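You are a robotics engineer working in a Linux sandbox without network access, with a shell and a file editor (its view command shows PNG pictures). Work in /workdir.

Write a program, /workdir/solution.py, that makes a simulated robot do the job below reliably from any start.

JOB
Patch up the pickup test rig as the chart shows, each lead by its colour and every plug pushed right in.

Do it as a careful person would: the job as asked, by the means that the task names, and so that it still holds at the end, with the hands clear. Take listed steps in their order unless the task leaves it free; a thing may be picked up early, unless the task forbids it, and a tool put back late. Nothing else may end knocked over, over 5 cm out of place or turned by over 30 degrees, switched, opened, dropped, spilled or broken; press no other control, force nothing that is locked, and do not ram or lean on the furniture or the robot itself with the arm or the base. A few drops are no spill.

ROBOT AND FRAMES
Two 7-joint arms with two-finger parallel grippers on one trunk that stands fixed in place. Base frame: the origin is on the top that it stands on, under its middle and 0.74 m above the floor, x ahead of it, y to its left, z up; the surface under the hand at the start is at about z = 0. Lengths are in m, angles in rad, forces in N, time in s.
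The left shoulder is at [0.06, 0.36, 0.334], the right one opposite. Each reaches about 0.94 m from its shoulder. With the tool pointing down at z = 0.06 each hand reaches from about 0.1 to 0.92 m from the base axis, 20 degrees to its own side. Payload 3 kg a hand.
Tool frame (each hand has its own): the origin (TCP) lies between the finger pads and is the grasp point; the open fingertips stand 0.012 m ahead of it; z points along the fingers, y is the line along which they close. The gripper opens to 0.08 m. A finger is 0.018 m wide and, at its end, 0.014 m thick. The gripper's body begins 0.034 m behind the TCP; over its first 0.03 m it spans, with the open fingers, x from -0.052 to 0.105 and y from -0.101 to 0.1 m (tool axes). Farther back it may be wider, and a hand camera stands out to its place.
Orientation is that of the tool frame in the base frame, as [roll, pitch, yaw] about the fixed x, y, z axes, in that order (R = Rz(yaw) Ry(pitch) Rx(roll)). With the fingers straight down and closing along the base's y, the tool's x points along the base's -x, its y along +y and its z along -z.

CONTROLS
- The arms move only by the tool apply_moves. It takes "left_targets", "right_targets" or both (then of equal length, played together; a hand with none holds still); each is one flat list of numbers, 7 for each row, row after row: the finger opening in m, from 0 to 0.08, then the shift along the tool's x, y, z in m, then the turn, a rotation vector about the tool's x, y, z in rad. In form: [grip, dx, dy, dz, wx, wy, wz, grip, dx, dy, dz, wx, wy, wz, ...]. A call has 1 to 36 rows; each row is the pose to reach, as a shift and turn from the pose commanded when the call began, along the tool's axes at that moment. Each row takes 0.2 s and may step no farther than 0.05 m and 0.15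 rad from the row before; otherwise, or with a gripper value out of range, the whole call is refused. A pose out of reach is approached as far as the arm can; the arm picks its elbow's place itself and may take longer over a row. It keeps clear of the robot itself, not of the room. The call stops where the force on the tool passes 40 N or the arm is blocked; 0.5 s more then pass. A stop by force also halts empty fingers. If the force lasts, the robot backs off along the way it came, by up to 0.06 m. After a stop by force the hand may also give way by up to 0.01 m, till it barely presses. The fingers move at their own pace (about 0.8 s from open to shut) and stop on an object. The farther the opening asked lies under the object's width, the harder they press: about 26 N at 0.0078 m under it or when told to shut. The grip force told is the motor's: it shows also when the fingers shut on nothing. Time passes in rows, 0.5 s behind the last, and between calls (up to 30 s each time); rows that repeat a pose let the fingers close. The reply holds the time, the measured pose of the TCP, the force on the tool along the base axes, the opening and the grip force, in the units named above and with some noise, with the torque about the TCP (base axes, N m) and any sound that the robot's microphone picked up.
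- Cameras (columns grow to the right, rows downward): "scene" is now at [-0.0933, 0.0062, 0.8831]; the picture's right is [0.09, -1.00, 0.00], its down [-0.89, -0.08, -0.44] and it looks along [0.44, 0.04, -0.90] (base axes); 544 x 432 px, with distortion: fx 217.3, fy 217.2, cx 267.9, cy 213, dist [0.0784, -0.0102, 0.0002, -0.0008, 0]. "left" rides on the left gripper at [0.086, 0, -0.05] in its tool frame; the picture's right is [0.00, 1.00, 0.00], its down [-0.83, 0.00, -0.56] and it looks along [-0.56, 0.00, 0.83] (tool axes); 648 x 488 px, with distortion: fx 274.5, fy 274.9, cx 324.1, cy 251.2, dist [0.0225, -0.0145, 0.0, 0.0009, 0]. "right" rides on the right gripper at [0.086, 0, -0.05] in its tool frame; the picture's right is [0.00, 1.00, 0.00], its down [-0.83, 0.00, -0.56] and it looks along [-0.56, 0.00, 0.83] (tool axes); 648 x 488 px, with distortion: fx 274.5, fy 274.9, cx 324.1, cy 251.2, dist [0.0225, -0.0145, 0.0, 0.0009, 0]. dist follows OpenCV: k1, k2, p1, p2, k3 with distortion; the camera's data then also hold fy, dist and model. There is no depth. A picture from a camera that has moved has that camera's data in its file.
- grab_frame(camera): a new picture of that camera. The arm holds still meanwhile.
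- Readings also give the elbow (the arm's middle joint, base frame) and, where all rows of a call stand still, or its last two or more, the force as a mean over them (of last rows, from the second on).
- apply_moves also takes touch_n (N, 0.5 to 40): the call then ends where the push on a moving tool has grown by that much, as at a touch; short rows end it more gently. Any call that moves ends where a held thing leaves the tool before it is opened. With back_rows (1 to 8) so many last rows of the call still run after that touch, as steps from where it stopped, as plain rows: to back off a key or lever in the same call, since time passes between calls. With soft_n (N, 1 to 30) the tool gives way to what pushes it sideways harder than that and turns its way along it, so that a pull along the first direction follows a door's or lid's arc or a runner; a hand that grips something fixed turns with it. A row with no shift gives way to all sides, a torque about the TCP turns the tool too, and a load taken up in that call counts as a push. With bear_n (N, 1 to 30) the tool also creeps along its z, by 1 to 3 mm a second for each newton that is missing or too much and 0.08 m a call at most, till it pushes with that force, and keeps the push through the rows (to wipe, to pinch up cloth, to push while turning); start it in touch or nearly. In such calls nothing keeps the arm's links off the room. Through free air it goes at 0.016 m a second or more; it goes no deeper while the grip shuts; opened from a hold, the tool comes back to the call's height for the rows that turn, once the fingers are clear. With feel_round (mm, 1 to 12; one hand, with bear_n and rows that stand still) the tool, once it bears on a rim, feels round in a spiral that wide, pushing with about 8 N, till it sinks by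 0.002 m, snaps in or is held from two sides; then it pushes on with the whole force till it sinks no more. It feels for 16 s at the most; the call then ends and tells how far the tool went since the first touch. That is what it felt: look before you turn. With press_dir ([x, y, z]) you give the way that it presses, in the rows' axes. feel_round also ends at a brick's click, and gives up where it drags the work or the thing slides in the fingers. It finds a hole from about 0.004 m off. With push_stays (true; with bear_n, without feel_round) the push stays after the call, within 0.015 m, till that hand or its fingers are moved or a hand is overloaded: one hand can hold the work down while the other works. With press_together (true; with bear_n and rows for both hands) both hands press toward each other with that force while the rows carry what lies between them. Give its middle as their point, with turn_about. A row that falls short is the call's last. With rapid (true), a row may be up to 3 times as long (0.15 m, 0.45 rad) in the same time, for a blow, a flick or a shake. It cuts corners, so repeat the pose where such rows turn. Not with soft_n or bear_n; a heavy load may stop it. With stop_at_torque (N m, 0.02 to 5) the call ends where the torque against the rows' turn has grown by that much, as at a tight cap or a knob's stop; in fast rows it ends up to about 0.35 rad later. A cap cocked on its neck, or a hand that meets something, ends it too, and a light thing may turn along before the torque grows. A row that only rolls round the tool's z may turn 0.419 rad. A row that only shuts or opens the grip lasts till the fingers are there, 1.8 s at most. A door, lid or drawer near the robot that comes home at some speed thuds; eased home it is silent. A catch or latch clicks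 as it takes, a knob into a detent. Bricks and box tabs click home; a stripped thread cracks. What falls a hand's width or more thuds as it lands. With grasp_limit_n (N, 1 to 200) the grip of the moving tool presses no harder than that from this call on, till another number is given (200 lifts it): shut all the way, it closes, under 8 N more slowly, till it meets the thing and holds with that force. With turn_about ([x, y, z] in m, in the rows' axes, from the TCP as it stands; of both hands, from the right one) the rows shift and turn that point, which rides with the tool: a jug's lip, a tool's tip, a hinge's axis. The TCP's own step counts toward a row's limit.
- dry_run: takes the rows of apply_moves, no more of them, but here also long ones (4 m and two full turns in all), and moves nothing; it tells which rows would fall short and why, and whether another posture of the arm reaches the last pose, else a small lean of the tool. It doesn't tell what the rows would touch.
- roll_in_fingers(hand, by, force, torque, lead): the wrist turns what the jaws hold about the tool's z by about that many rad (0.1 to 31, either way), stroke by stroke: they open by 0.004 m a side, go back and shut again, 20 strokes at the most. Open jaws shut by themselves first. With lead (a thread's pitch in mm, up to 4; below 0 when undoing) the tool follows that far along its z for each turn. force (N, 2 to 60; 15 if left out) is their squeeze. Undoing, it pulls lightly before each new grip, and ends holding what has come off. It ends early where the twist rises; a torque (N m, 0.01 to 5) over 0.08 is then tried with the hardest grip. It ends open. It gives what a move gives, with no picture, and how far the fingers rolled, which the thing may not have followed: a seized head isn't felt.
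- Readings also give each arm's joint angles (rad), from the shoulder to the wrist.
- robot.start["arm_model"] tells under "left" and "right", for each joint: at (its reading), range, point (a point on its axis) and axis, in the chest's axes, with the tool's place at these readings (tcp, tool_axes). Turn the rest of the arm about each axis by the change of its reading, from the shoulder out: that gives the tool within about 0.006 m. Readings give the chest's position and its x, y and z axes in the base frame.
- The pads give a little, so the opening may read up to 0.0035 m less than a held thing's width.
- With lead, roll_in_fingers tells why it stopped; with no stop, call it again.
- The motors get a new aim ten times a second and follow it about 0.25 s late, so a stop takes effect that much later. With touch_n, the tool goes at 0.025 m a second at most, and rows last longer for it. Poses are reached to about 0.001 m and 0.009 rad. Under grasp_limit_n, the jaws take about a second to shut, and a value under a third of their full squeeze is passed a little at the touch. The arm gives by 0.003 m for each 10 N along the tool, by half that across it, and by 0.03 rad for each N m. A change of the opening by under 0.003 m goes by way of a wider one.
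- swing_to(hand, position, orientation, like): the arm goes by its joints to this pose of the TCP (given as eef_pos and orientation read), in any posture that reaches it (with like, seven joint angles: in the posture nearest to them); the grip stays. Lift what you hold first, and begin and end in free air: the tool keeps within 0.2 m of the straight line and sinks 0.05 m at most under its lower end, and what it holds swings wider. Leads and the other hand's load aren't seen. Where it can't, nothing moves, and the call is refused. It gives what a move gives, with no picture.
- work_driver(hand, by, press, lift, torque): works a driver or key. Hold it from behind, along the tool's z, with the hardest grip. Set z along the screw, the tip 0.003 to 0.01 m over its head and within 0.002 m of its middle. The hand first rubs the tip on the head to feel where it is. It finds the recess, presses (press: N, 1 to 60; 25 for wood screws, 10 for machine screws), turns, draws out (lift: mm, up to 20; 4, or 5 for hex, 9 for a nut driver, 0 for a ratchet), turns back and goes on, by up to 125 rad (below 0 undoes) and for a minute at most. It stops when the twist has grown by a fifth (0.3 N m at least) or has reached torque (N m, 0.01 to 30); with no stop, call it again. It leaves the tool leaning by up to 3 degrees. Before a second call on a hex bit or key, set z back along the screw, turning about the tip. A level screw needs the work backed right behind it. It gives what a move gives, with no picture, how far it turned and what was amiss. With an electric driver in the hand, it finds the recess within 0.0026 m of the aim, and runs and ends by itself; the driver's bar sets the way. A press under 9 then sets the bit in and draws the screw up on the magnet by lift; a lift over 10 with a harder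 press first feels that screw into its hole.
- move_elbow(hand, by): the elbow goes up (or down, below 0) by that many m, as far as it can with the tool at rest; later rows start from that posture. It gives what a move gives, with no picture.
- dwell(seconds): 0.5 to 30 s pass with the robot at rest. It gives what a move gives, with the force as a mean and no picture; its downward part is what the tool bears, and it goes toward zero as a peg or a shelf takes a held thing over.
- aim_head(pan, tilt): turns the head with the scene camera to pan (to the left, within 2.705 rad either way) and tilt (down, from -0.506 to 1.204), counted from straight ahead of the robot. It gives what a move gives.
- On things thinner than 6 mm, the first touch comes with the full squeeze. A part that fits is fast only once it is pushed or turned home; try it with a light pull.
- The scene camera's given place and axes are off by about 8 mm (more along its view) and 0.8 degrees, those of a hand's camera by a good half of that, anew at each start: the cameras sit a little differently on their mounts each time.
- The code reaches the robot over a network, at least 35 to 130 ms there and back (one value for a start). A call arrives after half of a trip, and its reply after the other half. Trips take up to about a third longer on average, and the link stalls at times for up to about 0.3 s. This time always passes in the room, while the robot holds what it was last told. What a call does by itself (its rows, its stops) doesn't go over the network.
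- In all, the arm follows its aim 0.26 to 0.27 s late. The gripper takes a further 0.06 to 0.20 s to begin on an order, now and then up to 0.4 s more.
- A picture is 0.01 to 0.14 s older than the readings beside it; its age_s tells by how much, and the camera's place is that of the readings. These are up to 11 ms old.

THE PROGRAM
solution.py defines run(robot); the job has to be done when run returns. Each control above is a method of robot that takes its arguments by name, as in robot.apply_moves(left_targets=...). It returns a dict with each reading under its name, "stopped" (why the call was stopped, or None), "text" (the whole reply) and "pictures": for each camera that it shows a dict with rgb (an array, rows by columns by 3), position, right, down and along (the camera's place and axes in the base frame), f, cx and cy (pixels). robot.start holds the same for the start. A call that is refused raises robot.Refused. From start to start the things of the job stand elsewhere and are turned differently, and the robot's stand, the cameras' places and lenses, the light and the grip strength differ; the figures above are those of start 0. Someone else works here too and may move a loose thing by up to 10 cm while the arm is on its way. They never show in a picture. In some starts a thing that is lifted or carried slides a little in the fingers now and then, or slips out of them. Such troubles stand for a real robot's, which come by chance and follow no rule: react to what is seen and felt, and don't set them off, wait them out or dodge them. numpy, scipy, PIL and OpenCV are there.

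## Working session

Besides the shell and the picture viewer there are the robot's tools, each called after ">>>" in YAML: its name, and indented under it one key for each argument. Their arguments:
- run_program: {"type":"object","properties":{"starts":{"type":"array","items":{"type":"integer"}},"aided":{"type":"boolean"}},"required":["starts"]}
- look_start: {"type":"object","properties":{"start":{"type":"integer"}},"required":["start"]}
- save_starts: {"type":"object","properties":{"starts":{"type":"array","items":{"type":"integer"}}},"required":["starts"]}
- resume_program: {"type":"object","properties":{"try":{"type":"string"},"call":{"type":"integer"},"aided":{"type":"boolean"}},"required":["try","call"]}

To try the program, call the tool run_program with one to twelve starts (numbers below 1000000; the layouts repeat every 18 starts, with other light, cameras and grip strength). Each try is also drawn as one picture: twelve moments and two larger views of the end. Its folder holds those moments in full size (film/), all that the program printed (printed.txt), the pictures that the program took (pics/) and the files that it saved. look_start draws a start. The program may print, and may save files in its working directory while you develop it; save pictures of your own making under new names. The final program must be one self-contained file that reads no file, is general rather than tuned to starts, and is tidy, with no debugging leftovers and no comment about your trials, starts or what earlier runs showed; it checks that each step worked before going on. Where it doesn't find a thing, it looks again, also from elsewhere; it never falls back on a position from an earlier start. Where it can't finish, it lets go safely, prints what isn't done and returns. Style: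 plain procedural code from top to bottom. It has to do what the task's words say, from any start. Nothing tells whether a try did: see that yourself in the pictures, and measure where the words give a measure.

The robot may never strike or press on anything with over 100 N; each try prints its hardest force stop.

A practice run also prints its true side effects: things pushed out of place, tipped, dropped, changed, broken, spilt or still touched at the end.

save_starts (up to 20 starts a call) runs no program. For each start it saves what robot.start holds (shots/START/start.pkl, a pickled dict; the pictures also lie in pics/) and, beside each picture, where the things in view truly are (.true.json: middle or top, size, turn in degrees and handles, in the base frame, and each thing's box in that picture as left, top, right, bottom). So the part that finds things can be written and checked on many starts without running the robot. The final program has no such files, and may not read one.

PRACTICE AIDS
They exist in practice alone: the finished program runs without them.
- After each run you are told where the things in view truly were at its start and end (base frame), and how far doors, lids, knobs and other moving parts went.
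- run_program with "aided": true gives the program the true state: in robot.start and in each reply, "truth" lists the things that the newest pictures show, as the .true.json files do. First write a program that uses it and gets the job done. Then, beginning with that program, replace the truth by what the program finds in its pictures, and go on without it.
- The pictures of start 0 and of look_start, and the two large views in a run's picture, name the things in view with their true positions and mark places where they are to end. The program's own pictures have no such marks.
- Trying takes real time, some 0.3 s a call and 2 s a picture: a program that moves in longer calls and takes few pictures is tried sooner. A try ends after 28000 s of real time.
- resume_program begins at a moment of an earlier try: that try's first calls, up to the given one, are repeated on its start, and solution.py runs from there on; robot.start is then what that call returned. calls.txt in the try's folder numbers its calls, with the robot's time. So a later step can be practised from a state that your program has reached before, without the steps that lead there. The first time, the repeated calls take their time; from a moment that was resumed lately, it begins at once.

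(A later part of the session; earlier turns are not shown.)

```bash
cd /workdir && sed -n 420,850p dev/main.py
```

```text
            if len(sightings) >= 3:
                fix, _ = adjust(job, sightings, fix, 0.001)
    for reach, slack in ((0.012, 0.001), (0.004, 0.003)):
        sightings = sight_sockets(job, views, fix, reach)
        if len(sightings) < 6:
            return False
        fix, misses = adjust(job, sightings, fix, slack)
    job["fix"][hand] = fix
    return np.median(misses) < 0.5 and len(sightings) > len(SOCKET_NAMES) - len(job["plugged"]) + 4


def take_up(job, hand):
    """Make this the working hand: park the other one, and set up this one's camera."""
    park(job, "right" if hand == "left" else "left")
    job["hand"] = hand
    rise(job, 0.30)
    for attempt in range(3):
        view = look_down(job, on_rig(job, -0.11 - 0.02 * attempt, 0.03 * attempt, 0), 0.36)
        pixels = project(view, bench(job, (-0.25, -0.04), (-0.25, 0.25), 0.005))
        mat = np.median(sample(view["image"], pixels)[in_picture(view, pixels)], 0)
        job["balance"][hand] = view["balance"] = mat.mean() / mat
        if not job["plugged"]:
            origin = find_selector(view)
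            job["origin"] = job["origin"] if origin is None else origin
            job["sockets"] = np.array([on_rig(job, 0, side, SOCKET_HEIGHT) for side in SOCKET_SIDE])
        if calibrate(job, 0.012 * attempt):
            return
        rise(job, 0.15)
    raise GiveUp("the sockets could not be made out")


def wires_on_chart(job, view):
    """For each colour the two sockets that its wire joins, or None if the chart is not clear."""
    side = heading(job["yaw"] + np.pi / 2)
    patches = yellow_patches(view, plane(on_rig(job, 0.2, 0, 0), side, UP, (-0.4, 0.4), (0.05, 0.4), 0.001))
    if not patches:
        return None
    box = rig_coordinates(job, max(patches, key=len))
    bottom = np.percentile(box[:, 2], 0.5)
    right, left = np.percentile(box[box[:, 2] < bottom + 0.025, 1], [0.5, 99.5])
    scale = (left - right) / SELECTOR_WIDTH    # the chart draws the rig about to scale
    strip = plane(on_rig(job, 0.2, (left + right) / 2, bottom), side * scale, UP * scale,
                  (-0.38, 0.28), (-0.028, -0.012), 0.001)
    across, ends = np.linspace(-0.38, 0.28, strip.shape[1]), []
    for colour, sure in colour_maps(view)[0].items():
        runs, count = ndimage.label(np.median(sample(sure, project(view, strip)), 0) > 0.5)
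        ends += [(colour, across[runs == n].mean()) for n in range(1, count + 1) if 3 < (runs == n).sum() < 22]
    if [colour for colour, _ in ends] != [colour for colour in COLOURS for _ in range(2)]:
        return None
    places = np.array([place for _, place in ends])[:, None]
    misses = min((np.abs(places - stretch * SOCKET_SIDE) for stretch in np.linspace(0.9, 1.2, 31)),
                 key=lambda misses: misses.min(1).sum())
    if misses.min(1).max() > 0.015 or len(set(misses.argmin(1))) < len(ends):
        return None
    return dict(zip(COLOURS, np.sort(misses.argmin(1).reshape(-1, 2)).tolist()))


def read_chart(job):
    rise(job, 0.12)
    for side, up, lean in ((-0.04, 0.24, 0.45), (0.03, 0.28, 0.4), (-0.1, 0.22, 0.55)):
        move(job, (on_rig(job, -0.03, side, up), job["yaw"], lean), grip=OPEN, hold=1)
        job["wires"] = wires_on_chart(job, look(job))
        if job["wires"]:
            return
    raise GiveUp("the chart could not be read")


# ---------------------------------------------------------------- seeing plugs
# A plug's pose is [x, y, z, yaw, pitch]: the middle of its barrel and the way that its pin points.

def seated_pose(job, k):
    return np.r_[job["sockets"][k] - SHOULDER * heading(job["yaw"]), job["yaw"], 0.0]


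def plug_points(poses, local):
    """Points given along, left of and above a plug's axis, for one pose or many."""
    poses = np.asarray(poses)
    axis, left = heading(poses[..., 3], poses[..., 4]), heading(poses[..., 3] + np.pi / 2)
    return poses[..., None, :3] + local @ np.stack([axis, left, np.cross(axis, left)], -2)


def along_plug(pose, distance):
    return pose[:3] + distance * heading(pose[3], pose[4])


def pattern_score(view, colour, poses):
    """How much the picture looks like a plug of this colour at these poses: about 1 for a clear one."""
    own = colour_maps(view)[0][colour]
    grey = view["image"].max(-1)

    def part(image, along, across, up):
        local = np.array([[a, b, up] for a in along for b in across])
        return sample(image, project(view, plug_points(poses, local)))

    along = np.linspace(-0.015, 0.013, 7)
    barrel = part(own + 0.4 * (view["any"] - own), along, (-0.0042, 0, 0.0042), 0)
    barrel = barrel.reshape(*barrel.shape[:-1], 7, 3).min(-1).mean(-1)
    flanks = np.minimum(part(own, along, (-0.0105,), 0).mean(-1) + part(own, along, (0.0105,), 0).mean(-1), 1.5)
    metal = part(own, (0.0205, 0.026, 0.034, 0.042), (0,), 0.003).mean(-1)
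    boot = part(own, (-0.022, -0.0255), (0,), 0.002).mean(-1)
    cable = part(own, (-0.035, -0.039, -0.043), (-0.003, -0.001, 0.001, 0.003), 0)
    cable = cable.reshape(*cable.shape[:-1], 3, 4).max(-1).mean(-1)
    collar, black = (part(grey, places, (0,), up).mean(-1) for places, up in (((0.019, 0.021), 0.005),
                                                                             ((-0.022, -0.0255), 0.002)))
    return (0.7 * barrel - 0.3 * flanks - 0.25 * metal - 0.15 * boot + 0.2 * cable
            + 0.25 * (collar - black) / (collar + black + 10))


def spot_plugs(job, view):
    """The loose plugs in a picture from above, as (colour, pose, score), the clearest first."""
    points = bench(job, (-0.38, -0.008), (-0.55, 0.55), 0.0015, BARREL_RADIUS)
    pixels = project(view, points)
    seated = np.ones(view["image"].shape[:2], np.float32)
    for k in job["plugged"]:
        for centre in plug_points(seated_pose(job, k), np.outer(np.linspace(-0.022, 0.022, 12), [1, 0, 0])):
            radius = 0.008 * view["f"] / max((centre - view["pos"]) @ view["axes"][2], 0.05)
            cv2.circle(seated, np.clip(project(view, centre), -99, 999).round().astype(int), round(radius), 0, -1)
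    shown = np.maximum(cv2.blur(in_picture(view, pixels).astype(np.float32), (27, 27)), 0.4)
    yaws = np.linspace(-np.pi, np.pi, 48, endpoint=False)
    found = []
    for colour, sure in colour_maps(view)[0].items():
        thick = cv2.blur(sample(sure * seated, pixels), (7, 7))
        solid = cv2.blur(sample(view["tinted"][colour], pixels), (27, 27)) > 0.8 * shown    # too broad for a lead
        solid = cv2.dilate(solid.astype(np.uint8), np.ones((55, 55), np.uint8))
        places = points[(cv2.dilate(thick, np.ones((3, 3))) > 0.62) & (solid == 0)]
        if len(places) == 0:
            continue
        poses = np.zeros((len(places), len(yaws), 5))
        poses[..., :3], poses[..., 3] = places[:, None], yaws
        scores = np.concatenate([pattern_score(view, colour, poses[k:k + 200]) for k in range(0, len(poses), 200)])
        poses, scores = poses[np.arange(len(poses)), scores.argmax(1)], scores.max(1)
        while scores.max() > 0.45:
            best = poses[scores.argmax()]
            found.append((colour, best, scores.max()))
            offset = poses[:, :3] - best[:3]
            scores[(np.abs(offset @ heading(best[3])) < 0.035)
                   & (np.abs(offset @ heading(best[3] + np.pi / 2)) < 0.010)] = 0
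    return sorted(found, key=lambda plug: -plug[2])


def outline(view, pose):
    """Points on the edge of a plug's colour in this view, and the picture's direction out of the colour at each."""
    frame = plug_points(pose, np.eye(3)) - pose[:3]
    eye = frame @ (view["pos"] - pose[:3])
    facing = np.arctan2(eye[1], eye[2])

    def radial(angle):
        return np.array([0, np.sin(facing + angle), np.cos(facing + angle)])

    forward = np.array([1.0, 0, 0])
    limb = np.arccos(min(1, BARREL_RADIUS / np.hypot(eye[1], eye[2])))
    edges = [(along * forward + BARREL_RADIUS * radial(side * limb), forward, radial(side * limb))
             for along in np.linspace(-0.014, 0.014, 9) for side in (-1, 1)]
    for along, radius, out, angles in ((BARREL_FRONT, BARREL_RADIUS, 1, np.linspace(-0.8, 0.8, 6)),
                                       (BARREL_BACK, 0.004, -1, np.linspace(-0.6, 0.6, 4)),
                                       (BOOT_END, 0.0025, 1, (-0.4, 0.4))):
        edges += [(along * forward + radius * radial(a), radial(a + np.pi / 2), out * forward) for a in angles]
    local, tangent, outward = (np.array(column) for column in zip(*edges))
    pixels = project(view, plug_points(pose, local))
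    tangent, outward = (project(view, plug_points(pose, local + 1e-4 * way)) - pixels for way in (tangent, outward))
    normal = tangent[:, ::-1] * [1, -1] / np.linalg.norm(tangent, axis=1, keepdims=True)
    return local, normal * np.sign((normal * outward).sum(1, keepdims=True))


def search(score, start, spread, rounds):
    """Climb to the best score by random tries that narrow in; the score is told how far along the search is."""
    random = np.random.default_rng(0)
    best, covariance = np.array(start, float), np.diag(np.square(spread))
    for k in range(rounds):
        tries = random.multivariate_normal(best, covariance, 400)
        scores = score(tries, k / (rounds - 1))
        top = tries[np.argsort(scores)[-40:]]
        best, covariance = top.mean(0), 0.7 * np.cov(top.T) + 0.3 * covariance
    return best


def fit_plug(job, views, colour, guess, spread):
    """The pose that fits a plug's outline to the pictures, and how much of the outline each one shows."""
    def edge_scores(poses, width):
        scores = []
        for view, (local, normal), full in zip(views, outlines, levels):
            pixels, amount = project(view, plug_points(poses, local)), view["amount"][colour]
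            step = sample(amount, pixels - width * normal) - sample(amount, pixels + width * normal)
            scores.append(np.tanh(1.5 * step / full).mean(-1))
        return np.array(scores)

    def score(poses, progress):
        lowest = poses[:, 2] - job["origin"][2] - BARREL_RADIUS - 0.016 * np.abs(poses[:, 4])
        return (edge_scores(poses, 3.5 - 2.5 * min(1, 1.5 * progress)).mean(0)
                - 2 * np.abs(lowest) * (guess[2] < 0.02) - 0.1 * np.abs(poses[:, 4]))

    pose = np.array(guess)
    for scale in (1.0, 0.3):
        outlines = [outline(view, pose) for view in views]
        middle = plug_points(pose, np.outer(np.linspace(-0.014, 0.014, 9), [1, 0, 0]))
        levels = [np.percentile(sample(colour_maps(view)[1][colour], project(view, middle)), 60) + 8 for view in views]
        pose = search(score, pose, np.array(spread) * scale, 9)
    return pose, edge_scores(pose, 2.0)


def examine(job, colour, guess):
    """Look at a plug closely from both its sides. Returns its pose, None if it is not there, and the two views."""
    across = heading(guess[3] + np.pi / 2) * 0.045
    here = aimed(job)[0]
    sides = sorted((guess[:3] + across, guess[:3] - across), key=lambda place: np.linalg.norm(place - here))
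    views = [look_down(job, place, 0.195) for place in sides]
    pose = search(lambda poses, _: sum(pattern_score(view, colour, poses) for view in views), guess,
                  (0.003, 0.003, 0.002, 0.1, 0.01), 5)
    pose, shown = fit_plug(job, views, colour, pose, (0.0015, 0.0015, 0.002, 0.05, 0.06))
    likeness = [pattern_score(view, colour, pose) for view in views]
    return pose if np.mean(shown) > 0.35 and max(likeness) > 0.55 and min(likeness) > 0.3 else None, views


def fit_hold(view, colour, guess):
    """Fit a held plug to a picture whose camera is told in the hand's frame. Returns its pose there, or None."""
    along, radius, angle, kind = HELD_EDGES.T
    amount, shade = colour_maps(view)[1][colour], np.sqrt(view["image"] + 4)
    behind = plane(guess[:3], np.eye(3)[0], np.eye(3)[1], (-0.04, 0), (-0.006, 0.006), 0.001)
    level = np.percentile(sample(amount, project(view, behind)), 90) + 5

    def edge_scores(backs, width):
        """The poses here are those of the barrel's back end, which is seen best."""
        inner, outer = (np.c_[along - BARREL_BACK, r * np.sin(angle), r * np.cos(angle)]
                        for r in (radius - width, radius + width))
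        inner, outer = project(view, plug_points(backs, inner)), project(view, plug_points(backs, outer))
        coloured = 2 * kind * (sample(amount, inner) - sample(amount, outer)) / level
        metal = np.linalg.norm(sample(shade, inner) - sample(shade, outer), axis=-1) / 2.5
        return np.tanh(np.where(kind == 0, metal, coloured))

    def score(backs, progress):
        doubt = ((backs[..., 3] / 0.12) ** 2 + 0.3 * (backs[..., 4] - guess[4]) ** 2
                 + 2 * np.abs(backs[..., 0] - expected[0]))
        return edge_scores(backs, 0.0006 - 0.0003 * progress).mean(-1) - doubt

    expected = np.r_[along_plug(guess, BARREL_BACK), guess[3:]]
    grid = expected + [(x, y, z, 0, 0) for x in np.arange(-0.014, 0.015, 0.002) for y in (-0.0007, 0, 0.0007)
                       for z in np.arange(-0.014, 0.014, 0.0005)]
    back = grid[edge_scores(grid, 0.0008)[:, along < 0].mean(-1).argmax()]
    back = search(lambda backs, _: edge_scores(backs, 0.0005)[:, along < 0].mean(-1), back,
                  (0.002, 0.0004, 0.0012, 1e-4, 0.05), 6)
    grid = np.array([(*back[:4], pitch) for pitch in np.arange(-0.7, 0.4, 0.005)])
    scores, fits = score(grid, 0.3), []
    for _ in range(3):
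        best = grid[scores.argmax()]
        fits.append(search(score, best, (0.001, 0.0003, 0.0007, 0.008, 0.012), 8))
        scores[np.abs(grid[:, 4] - best[4]) < 0.04] = -1
    back = max(fits, key=lambda fit: score(fit, 1.0))
    shown = edge_scores(back, 0.0005)
    clear = shown[along < 0].mean() > 0.4 and shown[along > 0].mean() > 0.3
    return np.r_[along_plug(back, -BARREL_BACK), back[3:]] if clear else None


# ---------------------------------------------------------------- room on the bench

def free_sockets(job, colour):
    return [k for k in job["wires"][colour] if k not in job["plugged"]]


def other_colours(colour):
    return [other for other in COLOURS if other != colour]


def lead_length(job, view, colours, aheads, sides):
    """About how many metres of cable of these colours lie in a part of the bench."""
    pixels = project(view, bench(job, aheads, sides, 0.002))
    return sum(sample(colour_maps(view)[0][colour], pixels).sum() for colour in colours) * 0.002 ** 2 / 0.0045


def plug_distance(points, pose):
    """How far points lie outside a plug's outline, seen from above."""
    offset = points[..., :2] - pose[:2]
    along, across = offset @ heading(pose[3])[:2], offset @ heading(pose[3] + np.pi / 2)[:2]
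    return np.minimum(np.hypot(along - np.clip(along, -0.014, 0.018), across) - BARREL_RADIUS,
                      np.hypot(along - np.clip(along, BOOT_END, TIP), across) - 0.0035)


def seen_in_all(views, images, points):
    """The least value at these points among the views that show them."""
    pixels = [project(view, points) for view in views]
    values = [np.where(in_picture(view, at), sample(image, at), np.inf)
              for view, image, at in zip(views, images, pixels)]
    return np.nan_to_num(np.min(values, 0), posinf=0)


def clutter(job, views, plugs, points):
    """For points on the bench: 1 where a cable lies or hangs, more where a plug does, else 0."""
    cables = 0
    for height in (0.003, 0.011, 0.019, 0.027):
        raised = points * [1, 1, 0] + (job["origin"][2] + height) * UP
        cables = np.maximum(cables, seen_in_all(views, [view["any"] for view in views], raised))
    for pose in plugs:    # a finger that only grazes a loose plug rolls it aside
        cables = np.where(plug_distance(points, pose) < -0.0015, 4, cables)
    for k in job["plugged"]:
        cables = np.where(plug_distance(points, seated_pose(job, k)) < 0.002, 8, cables)
    return cables


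def free_spot(job, view, colour, place):
    """Where, not far from this place, a plug of this colour can lie with room round it for the fingers."""
    here = rig_coordinates(job, place)

    def cost(spot):
        ahead, side = spot
        taken = lead_length(job, view, COLOURS, (ahead - 0.04, ahead + 0.06), (side - 0.04, side + 0.04))
        under = any(abs(side - SOCKET_SIDE[k]) < 0.045 for k in job["plugged"])
        taut = any(abs(side - SOCKET_SIDE[k]) > 0.2 for k in job["wires"][colour] if k in job["plugged"])
        return (40 * taken + 2 * under + 9 * taut + 8 * abs(side - here[1]) + 12 * abs(ahead + 0.11)
                + 80 * cramped(job, on_rig(job, ahead, side, 0)))

    return min(itertools.product((-0.075, -0.11, -0.14, -0.17), np.arange(-0.3, 0.4, 0.015)), key=cost)


def clear_of_rig(job, place, yaw, lean, opening, spare=0.0):
    tips = np.array([[x, y, 0.012] for x in (-0.009, 0.009) for y in (-opening / 2 - 0.014, opening / 2 + 0.014)])
    ahead, side, up = rig_coordinates(job, place + np.r_[HAND_OUTLINE, tips] @ tool_axes(yaw, lean).T).T
    return up[:-4].min() > 0.02 and not any(
        ((ahead > front - spare) & (side > low - spare) & (side < high + spare) & (up < top + spare)).any()
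        for front, low, high, top in RIG_BOXES)


def troubles_near(job, place, radius):
    return sum(np.linalg.norm(place[:2] - other[:2]) < radius for other in job["troubles"])


# ---------------------------------------------------------------- picking a plug up
# A hold is a plug's pose in the hand's frame.

def fingertip_drop(lean):
    return 0.012 * np.cos(lean) + 0.009 * abs(np.sin(lean))


def hold_from(pose, place, yaw, lean):
    """The hold that a grip at this pose gives: the fingers centre the plug and turn it square."""
    middle = ((pose[:3] - place) @ heading(pose[3])) * heading(yaw) + (pose[2] - place[2]) * UP
    return np.r_[middle @ hand_axes(yaw, lean), 0.0, pose[4] - lean]


def pin_at(job, hold, k, depth, miss=(0.0, 0.0)):
    """The tool's (place, yaw, lean) with the held plug level and its tip this deep in socket k."""
    yaw, lean = job["yaw"] - hold[3], -hold[4]
    aim = job["sockets"][k] + depth * heading(job["yaw"]) + miss[0] * heading(job["yaw"] + np.pi / 2) + miss[1] * UP
    return aim - hand_axes(yaw, lean) @ along_plug(hold, TIP), yaw, lean


def goes_in(job, hold, k, spare=0.0):
    """Whether the hand has room to push a plug home that it holds like this."""
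    return -hold[4] < 0.55 and clear_of_rig(job, *pin_at(job, hold, k, TIP - SHOULDER), 0.024, spare)


def plan_grasps(job, pose, views, others, k):
    """Ways to grip a plug's barrel, as (cost, place, yaw, lean, opening)."""
    grasps = []
    for along, skew, (spare, shift) in itertools.product(
            (-0.004, 0.001, 0.007, -0.009), (0, -0.2, 0.2, -0.4, 0.4, -0.6, 0.6),
            ((0.016, 0), (0.008, 0), (0.012, 0.004), (0.012, -0.004), (0.03, 0))):
        yaw = wrap(pose[3] + skew)
        opening = 2 * BARREL_RADIUS / np.cos(skew) + 0.018 * np.tan(abs(skew)) + spare
        ahead, left = heading(yaw), heading(yaw + np.pi / 2)
        middle = along_plug(pose, along) + shift * left
        swept = plane(middle, ahead, left, (-0.011, 0.011), (-opening / 2 - 0.015, opening / 2 + 0.015), 0.002)
        cost = (clutter(job, views, others, swept[plug_distance(swept, pose) > 0.002]).sum() / 8
                + 60 * abs(along + 0.004) + 2.5 * abs(skew) + 25 * abs(spare - 0.016) + 50 * abs(shift)
                + 2 * troubles_near(job, middle, 0.004))
        for lean, dearer in ((0.12, 0), (0.24, 0.3), (0.32, 0.5), (0.03, 0.6), (-0.3, 1)):
            place = middle - 0.0075 * np.tan(lean) * ahead
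            place[2] = max(job["origin"][2] + fingertip_drop(lean) + 0.0015, middle[2] + 0.005)
            if cost < 4.5 and clear_of_rig(job, place, yaw, lean, opening):
                fits = goes_in(job, hold_from(pose, place, yaw, lean) + [0, 0, 0, 0, 0.02], k, 0.002)
                dearer += 100 * np.linalg.norm(with_elbow_room(job, place + 0.02 * UP, yaw, lean)[:2] - place[:2])
                grasps.append((cost + dearer + (0 if fits else 3), place, yaw, lean, opening))
    return grasps


def reachable_grasp(job, grasps):
    """The best grasp that the arm can make, with its yaw wound the way the wrist allows, or None."""
    tried = set()
    for _, place, yaw, lean, opening in sorted(grasps, key=lambda grasp: grasp[0]):
        if (yaw, lean) not in tried:
            tried.add((yaw, lean))
            for wound in [yaw] + [yaw - np.sign(yaw) * 2 * np.pi] * int(abs(yaw) > 1.5):
                if in_reach(job, (place + 0.09 * UP, wound, lean), (place, wound, lean)):
                    return place, wound, lean, opening
    return None


def reach_down(job, place, yaw, lean, opening):
    """Lower the open fingers to a place, and spread aside what they land on. Returns how far they stay above it."""
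    move(job, (place + 0.03 * UP, yaw, lean), step=0.02)
    for last in (False, False, True):
        touched = (move(job, (place + 0.002 * UP, yaw, lean), step=0.005, touch_n=5)
                   or move(job, (place, yaw, lean), step=0.0007, touch_n=5))
        reached = aimed(job)[0]
        if reached[2] - place[2] < 0.002 or last:
            if touched:    # fingers that shut while they rest on the bench jam against it
                move(job, (reached + 0.001 * UP, yaw, lean))
            return reached[2] - place[2]
        move(job, (reached, yaw, lean), grip=min(opening + 0.024, OPEN))
        move(job, (reached + 0.008 * UP, yaw, lean))
        move(job, (reached + 0.008 * UP, yaw, lean), grip=opening)


def holding(job):
    return felt(job, "finger_gap") > 0.008


def pick(job, colour, pose, grasp):
    """Grip a plug, if it still lies there. Returns the hold, or None."""
    place, yaw, lean, opening = grasp
    rise(job, 0.11)
    if move(job, (place + 0.09 * UP, yaw, lean), (place + 0.05 * UP, yaw, lean), grip=opening, hold=1):
        return None
    view = look(job)
    again = search(lambda poses, _: pattern_score(view, colour, poses), pose, (0.003, 0.003, 1e-5, 0.06, 1e-5), 5)
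    along, across, _ = np.abs((again[:3] - pose[:3]) @ hand_axes(pose[3], 0))
    if pattern_score(view, colour, again) < 0.4 or along > 0.007 or across > 0.004:
        return None
    if reach_down(job, *grasp) > 0.0055:
        return None
    move(job, aimed(job), grip=0.0)
    if not 0.0095 < felt(job, "finger_gap") < 0.0138:
        return None
    return hold_from(pose, tool_pose(job)[0], yaw, lean)


def grip_in_socket(job, colour, k, gap):
    """Grip the plug that stands this far out of socket k. Returns the hold, or None."""
    pose = seated_pose(job, k) - gap * np.r_[heading(job["yaw"]), 0, 0]
    place = along_plug(pose, -0.006) + 0.007 * UP
    lean = 0.12 if clear_of_rig(job, place + gap * heading(job["yaw"]), job["yaw"], 0.1, 0.028, 0.003) else 0.28
    return pick(job, colour, pose, (place, job["yaw"], lean, 0.028))
```

```bash
cd /workdir && sed -n 850,1278p dev/main.py
```

```text
def let_go(job):
    """Open the fingers a little and draw them up and away."""
    place, yaw, lean = aimed(job)
    if job["grip"][job["hand"]] < 0.02:
        move(job, (place, yaw, lean), grip=0.024)
    move(job, (place + 0.03 * hand_axes(yaw, lean)[:, 2], yaw, lean), step=0.03)
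    rise(job, 0.12)


def set_down(job, spot, yaw, lean):
    """Lay what the hand holds on the bench at a spot (ahead, side) and let go."""
    if felt(job, "finger_gap") > 0.0015:
        over = on_rig(job, *spot, 0.045)
        rise(job, 0.045)
        if move(job, (over, yaw, lean), step=0.02, touch_n=10):
            over, yaw, lean = aimed(job)[0] * [1, 1, 0] + over[2] * UP, *aimed(job)[1:]
        move(job, (over + (fingertip_drop(lean) - 0.043) * UP, yaw, lean), step=0.005, touch_n=4)
    let_go(job)


def draw_from_under(job, views, colour, pose):
    """If another lead crosses the plug that was just gripped, draw the plug back along the bench first."""
    line = plug_points(pose, np.outer(np.linspace(BOOT_END, TIP, 60), [1, 0, 0]))
    others = [sum(colour_maps(view)[0][other] for other in other_colours(colour)) for view in views]
    if all((sample(image, project(view, line)) > 0.6).sum() > 1 for view, image in zip(views, others)):
        place, yaw, lean = aimed(job)
        move(job, (place - 0.055 * heading(pose[3]) + 0.003 * UP, yaw, lean), step=0.02, touch_n=8)


def plan_pinches(job, views, colour, plugs, points, yaws):
    """Ways to pinch a cable where it lies flat and free among these points, as (cost, place, yaw, lean, opening)."""
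    own = [colour_maps(view)[0][colour] for view in views]
    points, pinches = points[seen_in_all(views, own, points) > 0.6], []
    for yaw in yaws if len(points) else ():
        line = np.outer(np.linspace(-0.011, 0.011, 7), heading(yaw))
        pads = np.concatenate([line + side * offset * heading(yaw + np.pi / 2)
                               for side in (-1, 1) for offset in np.linspace(0.007, 0.022, 6)])
        along = seen_in_all(views, own, points[:, None] + line).mean(-1)
        costs = 20 * clutter(job, views, plugs, points[:, None] + pads).mean(-1) + 4 * (1 - along)
        good = (along > 0.6) & (costs < 2.5)
        for (cost, point), lean in itertools.product(zip(costs[good], points[good]), (0.0, -0.3)):
            place = point * [1, 1, 0] + (job["origin"][2] + fingertip_drop(lean) + 0.0008) * UP
            if clear_of_rig(job, place, yaw, lean, 0.014) and not troubles_near(job, place, 0.012):
                pinches.append((cost - 3 * lean, place, yaw, lean, 0.014))
    return pinches


def pinch_near(job, pinches, near):
    """Make the best of these pinches that is near a point. Returns whether the cable is held."""
    pinch = reachable_grasp(job, [(cost + 15 * np.linalg.norm(place - near), place, *rest)
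                                  for cost, place, *rest in pinches])
    if pinch is None:
        return False
    place, yaw, lean, opening = pinch
    job["troubles"].append(place)
    rise(job, 0.11)
    if not move(job, (place + 0.09 * UP, yaw, lean), grip=opening) and reach_down(job, *pinch) < 0.002:
        move(job, aimed(job), grip=0.0)
        if 0.0015 < felt(job, "finger_gap") < 0.006:
            return True
    let_go(job)
    return False


def pull_clear(job, overview, views, colour, pose, plugs):
    """Take a hemmed-in plug to a free spot by the cable just behind it. Returns whether that was tried."""
    behind = np.array([[-back, side, 0] for back in np.arange(0.04, 0.09, 0.002)
                       for side in np.arange(-0.02, 0.021, 0.001) if abs(side) < 0.4 * (back - 0.025)])
    points = plug_points(np.r_[pose[:2], job["origin"][2] + 0.003, pose[3], 0], behind)
    pinches = plan_pinches(job, views, colour, plugs, points, wrap(pose[3] + np.linspace(-0.6, 0.6, 9)))
    if pinch_near(job, pinches, pose[:3]):
        back = np.linalg.norm(aimed(job)[0] - pose[:3])
        ahead, side = free_spot(job, overview, colour, pose[:3])
        draw_from_under(job, views, colour, pose)
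        set_down(job, (ahead - back, side), job["yaw"], aimed(job)[2])
    return bool(pinches)


def lay_out_anew(job, overview, colour, plugs):
    """For a loose lead that offers no plug to grip: lift it by its cable and lay it out at a free spot."""
    points = bench(job, (-0.3, -0.03), (-0.38, 0.45), 0.003).reshape(-1, 3)
    seen = points[sample(colour_maps(overview)[0][colour], project(overview, points)) > 0.6]
    if len(seen) == 0:
        return
    middle = np.median(seen, 0)
    views = [look_down(job, middle + side * heading(job["yaw"] + np.pi / 2), 0.25) for side in (0.05, -0.05)]
    yaws = job["yaw"] + np.linspace(-np.pi / 2, np.pi / 2, 18, endpoint=False)
    if pinch_near(job, plan_pinches(job, views, colour, plugs, points, yaws), middle):
        place, yaw, lean = aimed(job)
        ahead, side, _ = rig_coordinates(job, place)
        if not move(job, (place + 0.2 * UP, yaw, lean), step=0.02, touch_n=6):
            ahead, side, lean = -0.2, free_spot(job, overview, colour, place)[1], -0.2
            move(job, (on_rig(job, -0.06, side, 0.25), yaw, lean), step=0.02)
        set_down(job, (ahead, side), yaw, lean)


# ---------------------------------------------------------------- plugging in

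def before_socket(job, hold, k):
    """The pose from which the held plug is measured: tipped forward, with the mat behind it."""
    return on_rig(job, -0.12, SOCKET_SIDE[k], CARRY_HEIGHT), job["yaw"], -hold[4] - 0.55


def carry(job, hold, k, landing):
    """Bring the held plug before its socket. With a landing, the lead is lifted over the others, and its
    hanging plug is laid down at that side. Returns whether it got there, neither caught nor lost."""
    place, yaw, lean = aimed(job)
    ahead, side, _ = rig_coordinates(job, place)
    square, feeling = job["yaw"], {"step": 0.02, "touch_n": 8}
    way = [(on_rig(job, ahead, side, 0.055), yaw, lean, feeling),
           (on_rig(job, min(ahead, -0.1), side, CARRY_HEIGHT), yaw, min(lean, 0.1), feeling)]
    if landing is not None:
        further = min(cramped(job, on_rig(job, -0.13, landing, 0)), 0.06)
        way += [(on_rig(job, -0.11, side, HANG_HEIGHT), square, 0.0, feeling)]
        way += [(on_rig(job, ahead + further, landing, HANG_HEIGHT - drop), square, 0.0, {"step": step})
                for ahead, drop, step in ((-0.1 - further, 0.0, 0.025), (-0.02, 0.015, 0.012),
                                          (-0.02, 0.07, 0.015), (-0.13, 0.2, 0.02))]
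    for *point, options in way + [(before_socket(job, hold, k)[0], square, 0.0, feeling)]:
        move(job, point, **options)
        if job["reading"]["stopped"] or not holding(job) or np.linalg.norm(felt(job, "contact_force")) > 7:
            return False
    return True


def measure_hold(job, colour, hold, k):
    """See how the plug lies in the fingers now. Returns the hold, or None if it is not clear or the plug is gone."""
    move(job, before_socket(job, hold, k), step=0.025, hold=2)
    if not holding(job):
        return None
    view = look(job)
    place, axes = tool_pose(job)
    frame = axes * [-1, 1, -1]
    return fit_hold(dict(view, pos=(view["pos"] - place) @ frame, axes=view["axes"] @ frame), colour, hold)


def tip_depth(job, hold, k):
    place, axes = tool_pose(job)
    return (place + axes * [-1, 1, -1] @ along_plug(hold, TIP) - job["sockets"][k]) @ heading(job["yaw"])


def press_home(job, hold, k):
    """Push a plug whose pin is in its socket till it snaps. Returns whether it did."""
    for limit in (20, 24, 28):
        place, yaw, lean = aimed(job)
        rest = TIP - SHOULDER + 0.011 - tip_depth(job, hold, k)
        stopped = move(job, (place + rest * heading(job["yaw"]), yaw, lean), step=0.004, touch_n=limit)
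        if "snap" in job["reading"].get("heard", ""):
            return True
        if not stopped or not holding(job):
            break
    return False


def enter(job, colour, hold, k):
    """Feel the pin into socket k. Returns the hold as last seen and whether the pin is in."""
    for miss in ((0, 0), (0, 0), (0, 0.002), (0, -0.002), (0.002, 0), (-0.002, 0)):
        seen = measure_hold(job, colour, hold, k)
        if seen is None or not goes_in(job, seen, k):
            return hold if seen is None else seen, False
        hold = seen
        move(job, pin_at(job, hold, k, -0.04, (0, 0.025)), pin_at(job, hold, k, -0.012, miss), step=0.02)
        if correct(job, pin_at(job, hold, k, -0.005, miss), 0.0008) is None and holding(job):
            move(job, pin_at(job, hold, k, 0.013, miss), step=0.0016, touch_n=8)
            if tip_depth(job, hold, k) > 0.007 and felt(job, "contact_force") @ heading(job["yaw"]) > -9:
                return hold, True
        move(job, pin_at(job, hold, k, -0.02, miss), step=0.02)
    return hold, False


def seat_gap(job, view, colour, k):
    """How far the plug in socket k stands out, or None if none of this colour is seen in it."""
    home = seated_pose(job, k)
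    gaps = np.arange(-0.004, 0.028, 0.00025)
    poses = home - np.outer(gaps, np.r_[heading(job["yaw"]), 0, 0])
    likeness = pattern_score(view, colour, poses)
    local, normal = outline(view, home)
    pixels, amount = project(view, plug_points(poses, local)), view["amount"][colour]
    steps = (sample(amount, pixels - 1.5 * normal) - sample(amount, pixels + 1.5 * normal)).mean(-1)
    best = np.argmax(steps * (likeness > likeness.max() - 0.15))
    return gaps[best] if likeness.max() > 0.5 else None


def check_seats(job, sockets):
    """Look at these sockets and note which hold their plugs; a plug that stands out is pushed again.
    Returns whether all were right in."""
    view, all_in = None, True
    for k in sorted(sockets):
        colour = next(colour for colour, pair in job["wires"].items() if k in pair)
        if view is None or abs(rig_coordinates(job, view["pos"])[1] - SOCKET_SIDE[k]) > 0.05:
            view = look_down(job, on_rig(job, -0.04, SOCKET_SIDE[k] - 0.025, 0), 0.205)
        gap = seat_gap(job, view, colour, k)
        if gap is None or gap > 0.002:
            view = look_down(job, on_rig(job, -0.05, SOCKET_SIDE[k] + 0.025, 0), 0.205)
            gap = seat_gap(job, view, colour, k)
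        if gap is None:
            job["plugged"].pop(k, None)
            all_in = False
            continue
        job["plugged"][k] = colour
        if gap > 0.002:
            hold = grip_in_socket(job, colour, k, gap)
            if hold is None:    # it may only lie before the socket
                del job["plugged"][k]
            else:
                press_home(job, hold, k)
            let_go(job)
            view, all_in = None, False
    return all_in


def plug_in(job, overview, colour, hold, k, landing):
    """Take the held plug to socket k and push it home, or else lay it down where it can be gripped anew."""
    place, yaw, lean = aimed(job)
    entered, shallow = False, hold[2] < -0.011
    if goes_in(job, hold, k) and not (shallow and landing is not None):
        if carry(job, hold, k, landing):
            hold, entered = enter(job, colour, hold, k)
        elif holding(job):    # it has caught on another lead
            job["fails"][colour] += 1
            job["troubles"].append(place)
            set_down(job, rig_coordinates(job, place)[:2], yaw, lean)
            return
    if not entered:
        job["fails"][colour] += holding(job)
        set_down(job, free_spot(job, overview, colour, aimed(job)[0]), job["yaw"], np.clip(-hold[4], -0.3, 0.35))
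        return
    snapped = press_home(job, hold, k)
    job["plugged"][k], job["fails"][colour] = colour, 0
    let_go(job)
    if not snapped:
        check_seats(job, [k])


# ---------------------------------------------------------------- the order of work

def survey(job):
    """The loose plugs as (colour, pose, score), and the first view. Looks from elsewhere while some are missing."""
    views, sighted = [], []
    for ahead, side, height in ((-0.11, 0.02, 0.37), (-0.14, 0.22, 0.33), (-0.14, -0.18, 0.33)):
        rise(job, 0.12)
        views.append(look_down(job, on_rig(job, ahead, side, 0), height))
        sighted += [(colour, pose, score - 0.1 * troubles_near(job, pose, 0.02))
                    for colour, pose, score in spot_plugs(job, views[-1])]
        plugs = []
        for colour, pose, score in sorted(sighted, key=lambda plug: -plug[2]):
            same = [other for name, other, _ in plugs if name == colour]
            if len(same) < len(free_sockets(job, colour)) and all(plug_distance(pose, other) > 0.003 for other in same):
                plugs.append((colour, pose, score))
        if sum(score > 0.7 for _, _, score in plugs) == 2 * len(job["wires"]) - len(job["plugged"]):
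            break
    return [plug for plug in plugs if plug[2] > 0.35], views[0]


def curl_of(job, view, colour, pose, partners):
    """The side to which a lead bends from this plug: 1 for its left, -1 for its right. Laid out to the other
    side, it would cross itself and push its second plug in under the first."""
    points = np.array([partner[:3] for partner in partners])
    if not partners:
        points = plane(pose[:3] * [1, 1, 0], heading(pose[3]), heading(pose[3] + np.pi / 2), (-0.25, -0.1),
                       (-0.15, 0.15), 0.002)
        points = points[sample(colour_maps(view)[0][colour], project(view, points)) > 0.5]
    return 1 if np.sum((points - pose[:3]) @ heading(pose[3] + np.pi / 2)) > 0 else -1


def nearness(first, second):
    """1 for two stretches of the bench that overlap, falling to 0 where the fingers have room between them."""
    return max(0.0, 1 - max(min(first) - max(second), min(second) - max(first), 0) / 0.045)


def possible_steps(leads):
    """Each step that can come next, as (cost, plug, socket, landing, the leads after it).
    A lead is told as (taken sockets, free sockets, loose plugs), and a plug as (side, curl, trouble)."""
    sides = SOCKET_SIDE.tolist()
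    spans = [[sides[k] for k in taken] + [plug[0] for plug in loose] for taken, _, loose in leads]
    for n, (taken, free, loose) in enumerate(leads):
        others = [span for m, span in enumerate(spans) if m != n and span]
        fixed = [span for m, span in enumerate(spans) if m != n and leads[m][0]]
        for plug, k in itertools.product(loose, free):
            (side, curl, trouble), goal, mate = plug, sides[k], tuple(j for j in free if j != k)
            cost = trouble + 4 * sum(nearness([side], span) for span in fixed)
            if taken:
                yield cost, plug, k, None, leads[:n] + ((tuple(sorted(taken + free)), (), ()),) + leads[n + 1:]
            else:
                cost += (sides[mate[0]] - goal) * curl < 0
                end = goal + 0.125 * curl
                ways = [(1.5 + sum(2 * nearness([end], span) + nearness([goal, end], span) for span in others),
                         goal + 0.1 * curl, end)]
                for partner, _, _ in loose:
                    if min((partner - side) * curl, (partner - goal) * curl - 0.05) > 0:    # it can trail behind
                        ways.append((6 * sum(nearness([side, partner, goal], span) for span in others), None,
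                                     goal + curl * min(abs(partner - goal), 0.16)))
                for more, landing, end in ways:
                    yield cost + more, plug, k, landing, leads[:n] + (((k,), mate, ((end, 0, 0),)),) + leads[n + 1:]


@functools.cache
def cost_to_finish(leads):
    """The least cost of all steps to come, with no more than two leads half done at a time."""
    return min((cost + cost_to_finish(after) for cost, _, _, _, after in possible_steps(leads)
                if sum(len(taken) == 1 for taken, _, _ in after) <= 2), default=0)


def next_step(job, view, plugs, colours):
    """The plug of these colours to take next, as (colour, pose, socket, landing): the one that leaves all
    plugs easiest to grip. With a landing, the lead has to be lifted over others."""
    told = {}
    for colour, pose, score in plugs:
        rest = [(name, other) for name, other, _ in plugs if other is not pose]
        pads = plane(pose[:3], heading(pose[3]), heading(pose[3] + np.pi / 2), (-0.014, 0.008), (-0.028, 0.028), 0.002)
        crowded = clutter(job, [view], [other for _, other in rest], pads[plug_distance(pads, pose) > 0.005]).mean()
        trouble = 8 * crowded + 4 * max(0.8 - score, 0) + 4 * troubles_near(job, pose, 0.02)
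        curl = curl_of(job, view, colour, pose, [other for name, other in rest if name == colour])
        told[float(rig_coordinates(job, pose[:3])[1]), curl, float(trouble)] = colour, pose
    leads = tuple((tuple(k for k in pair if k in job["plugged"]), tuple(free_sockets(job, colour)),
                   tuple(plug for plug in told if told[plug][0] == colour)) for colour, pair in job["wires"].items())
    steps = []
    for cost, plug, k, landing, after in possible_steps(leads):
        colour, pose = told[plug]
        if len(free_sockets(job, colour)) == 1:
            cost -= 0.3
        elif landing is None:
            span = np.sort([SOCKET_SIDE[k]] + [other[0] for other in told if told[other][0] == colour])[[0, -1]]
            cost += 20 * lead_length(job, view, other_colours(colour), (-0.3, -0.05), span)
        else:
            cost += 10 * lead_length(job, view, other_colours(colour), (-0.18, -0.07), landing + np.array([-0.04, 0.04]))
        if colour in colours:
            steps.append((cost + 0.2 * plug[2] + cost_to_finish(after), colour, pose, k, landing))
    return min(steps, key=lambda step: step[0])[1:]


def start_over(job, overview, plugs, seat):
    """For a lead whose second plug cannot be got at: pull its first one out again and lay the lead out anew."""
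    colour = job["plugged"][seat]
    hold = grip_in_socket(job, colour, seat, 0.0)
    if hold is not None:
        place, yaw, lean = aimed(job)
        move(job, (place - 0.045 * heading(yaw), yaw, lean), step=0.004, touch_n=25)
    if hold is None or not holding(job) or tip_depth(job, hold, seat) > -0.005:
        let_go(job)
        check_seats(job, [seat])
        return
    del job["plugged"][seat]
    job["fails"][colour], job["heard"] = 0, ""
    plugs = [plug for plug in plugs if plug[0] != colour] + [(colour, seated_pose(job, seat), 1.0)]
    plug_in(job, overview, colour, hold, *next_step(job, overview, plugs, [colour])[2:])


def found_in_socket(job, colour):
    """Whether a plug of this colour that was taken for loose turns out to be in one of its sockets."""
    sockets = free_sockets(job, colour)
    check_seats(job, sockets)
    return free_sockets(job, colour) != sockets


def patch_one(job):
    """One try at the next plug."""
    plugs, overview = survey(job)
    for colour, pair in job["wires"].items():
        seats, seen = [k for k in pair if k in job["plugged"]], any(plug[0] == colour for plug in plugs)
        if len(seats) == 1 and (job["fails"][colour] >= 3 or not seen):
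            if not found_in_socket(job, colour):
                start_over(job, overview, plugs, seats[0])
            return
        if not seats and (job["fails"][colour] >= 4 or not plugs):
            job["fails"][colour] = 0
            if not found_in_socket(job, colour):
                lay_out_anew(job, overview, colour, [pose for _, pose, _ in plugs])
            return
    colour, guess, k, landing = next_step(job, overview, plugs, COLOURS)
    pose, views = examine(job, colour, guess)
    others = [other for _, other, _ in plugs if other is not guess]
    grasps = [] if pose is None else plan_grasps(job, pose, views, others, k)
    if pose is not None and not any(grasp[0] < 2.5 for grasp in grasps):
        if pull_clear(job, overview, views, colour, pose, others + [pose]):
            job["fails"][colour] += 1
            return
        if len(free_sockets(job, colour)) == 2 and not troubles_near(job, guess, 0.02):
            grasps = []    # its other plug is tried before a tight grip is
    grasp = reachable_grasp(job, grasps)
    hold = None if grasp is None else pick(job, colour, pose, grasp)
    if hold is not None:
        draw_from_under(job, views, colour, pose)
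        plug_in(job, overview, colour, hold, k, landing)
        return
    job["troubles"].append(guess if grasp is None else grasp[0])
    job["fails"][colour] += 1
    if grasp is not None:
        let_go(job)
    elif pose is None and rig_coordinates(job, guess[:3])[0] > -0.06:
        found_in_socket(job, colour)


def patch_all(job):
    """Returns whether every plug was seen to be right in."""
    for _ in range(40):
        if "pop" in job["heard"]:
            job["heard"] = ""
            check_seats(job, job["plugged"])
        if len(job["plugged"]) < 2 * len(job["wires"]):
            patch_one(job)
        elif check_seats(job, job["plugged"]):
            return True
    return False


def run(robot):
    job = {"robot": robot, "reading": robot.start, "hand": "left", "aim": {}, "grip": {}, "fix": {}, "balance": {},
           "origin": np.zeros(3), "yaw": 0.0, "plugged": {}, "wires": None, "heard": "", "troubles": [],
           "fails": dict.fromkeys(COLOURS, 0)}
    for job["hand"] in ("left", "right"):
        place, axes = tool_pose(job)
        job["aim"][job["hand"]] = (place, axes, np.arctan2(-axes[0, 1], axes[1, 1]))
        job["grip"][job["hand"]] = OPEN
    try:
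        find_rig(job)
        take_up(job, "left" if job["origin"][1] > -0.08 else "right")
        read_chart(job)
        if not patch_all(job):
            raise GiveUp("too many tries went wrong")
        print("Done: every plug is right in.")
    except (GiveUp, robot.Refused) as why:
        left = [f"{colour} to {SOCKET_NAMES[k]}" for colour in job["wires"] or () for k in free_sockets(job, colour)]
        print(f"Not done ({why}):", ", ".join(left) or ("the check of the seats" if job["wires"] else "all leads"))
        if job["grip"][job["hand"]] == 0:
            ahead, side, _ = rig_coordinates(job, aimed(job)[0])
            set_down(job, (min(ahead, -0.11), side), job["yaw"], 0.1)
    rise(job, 0.3)
```

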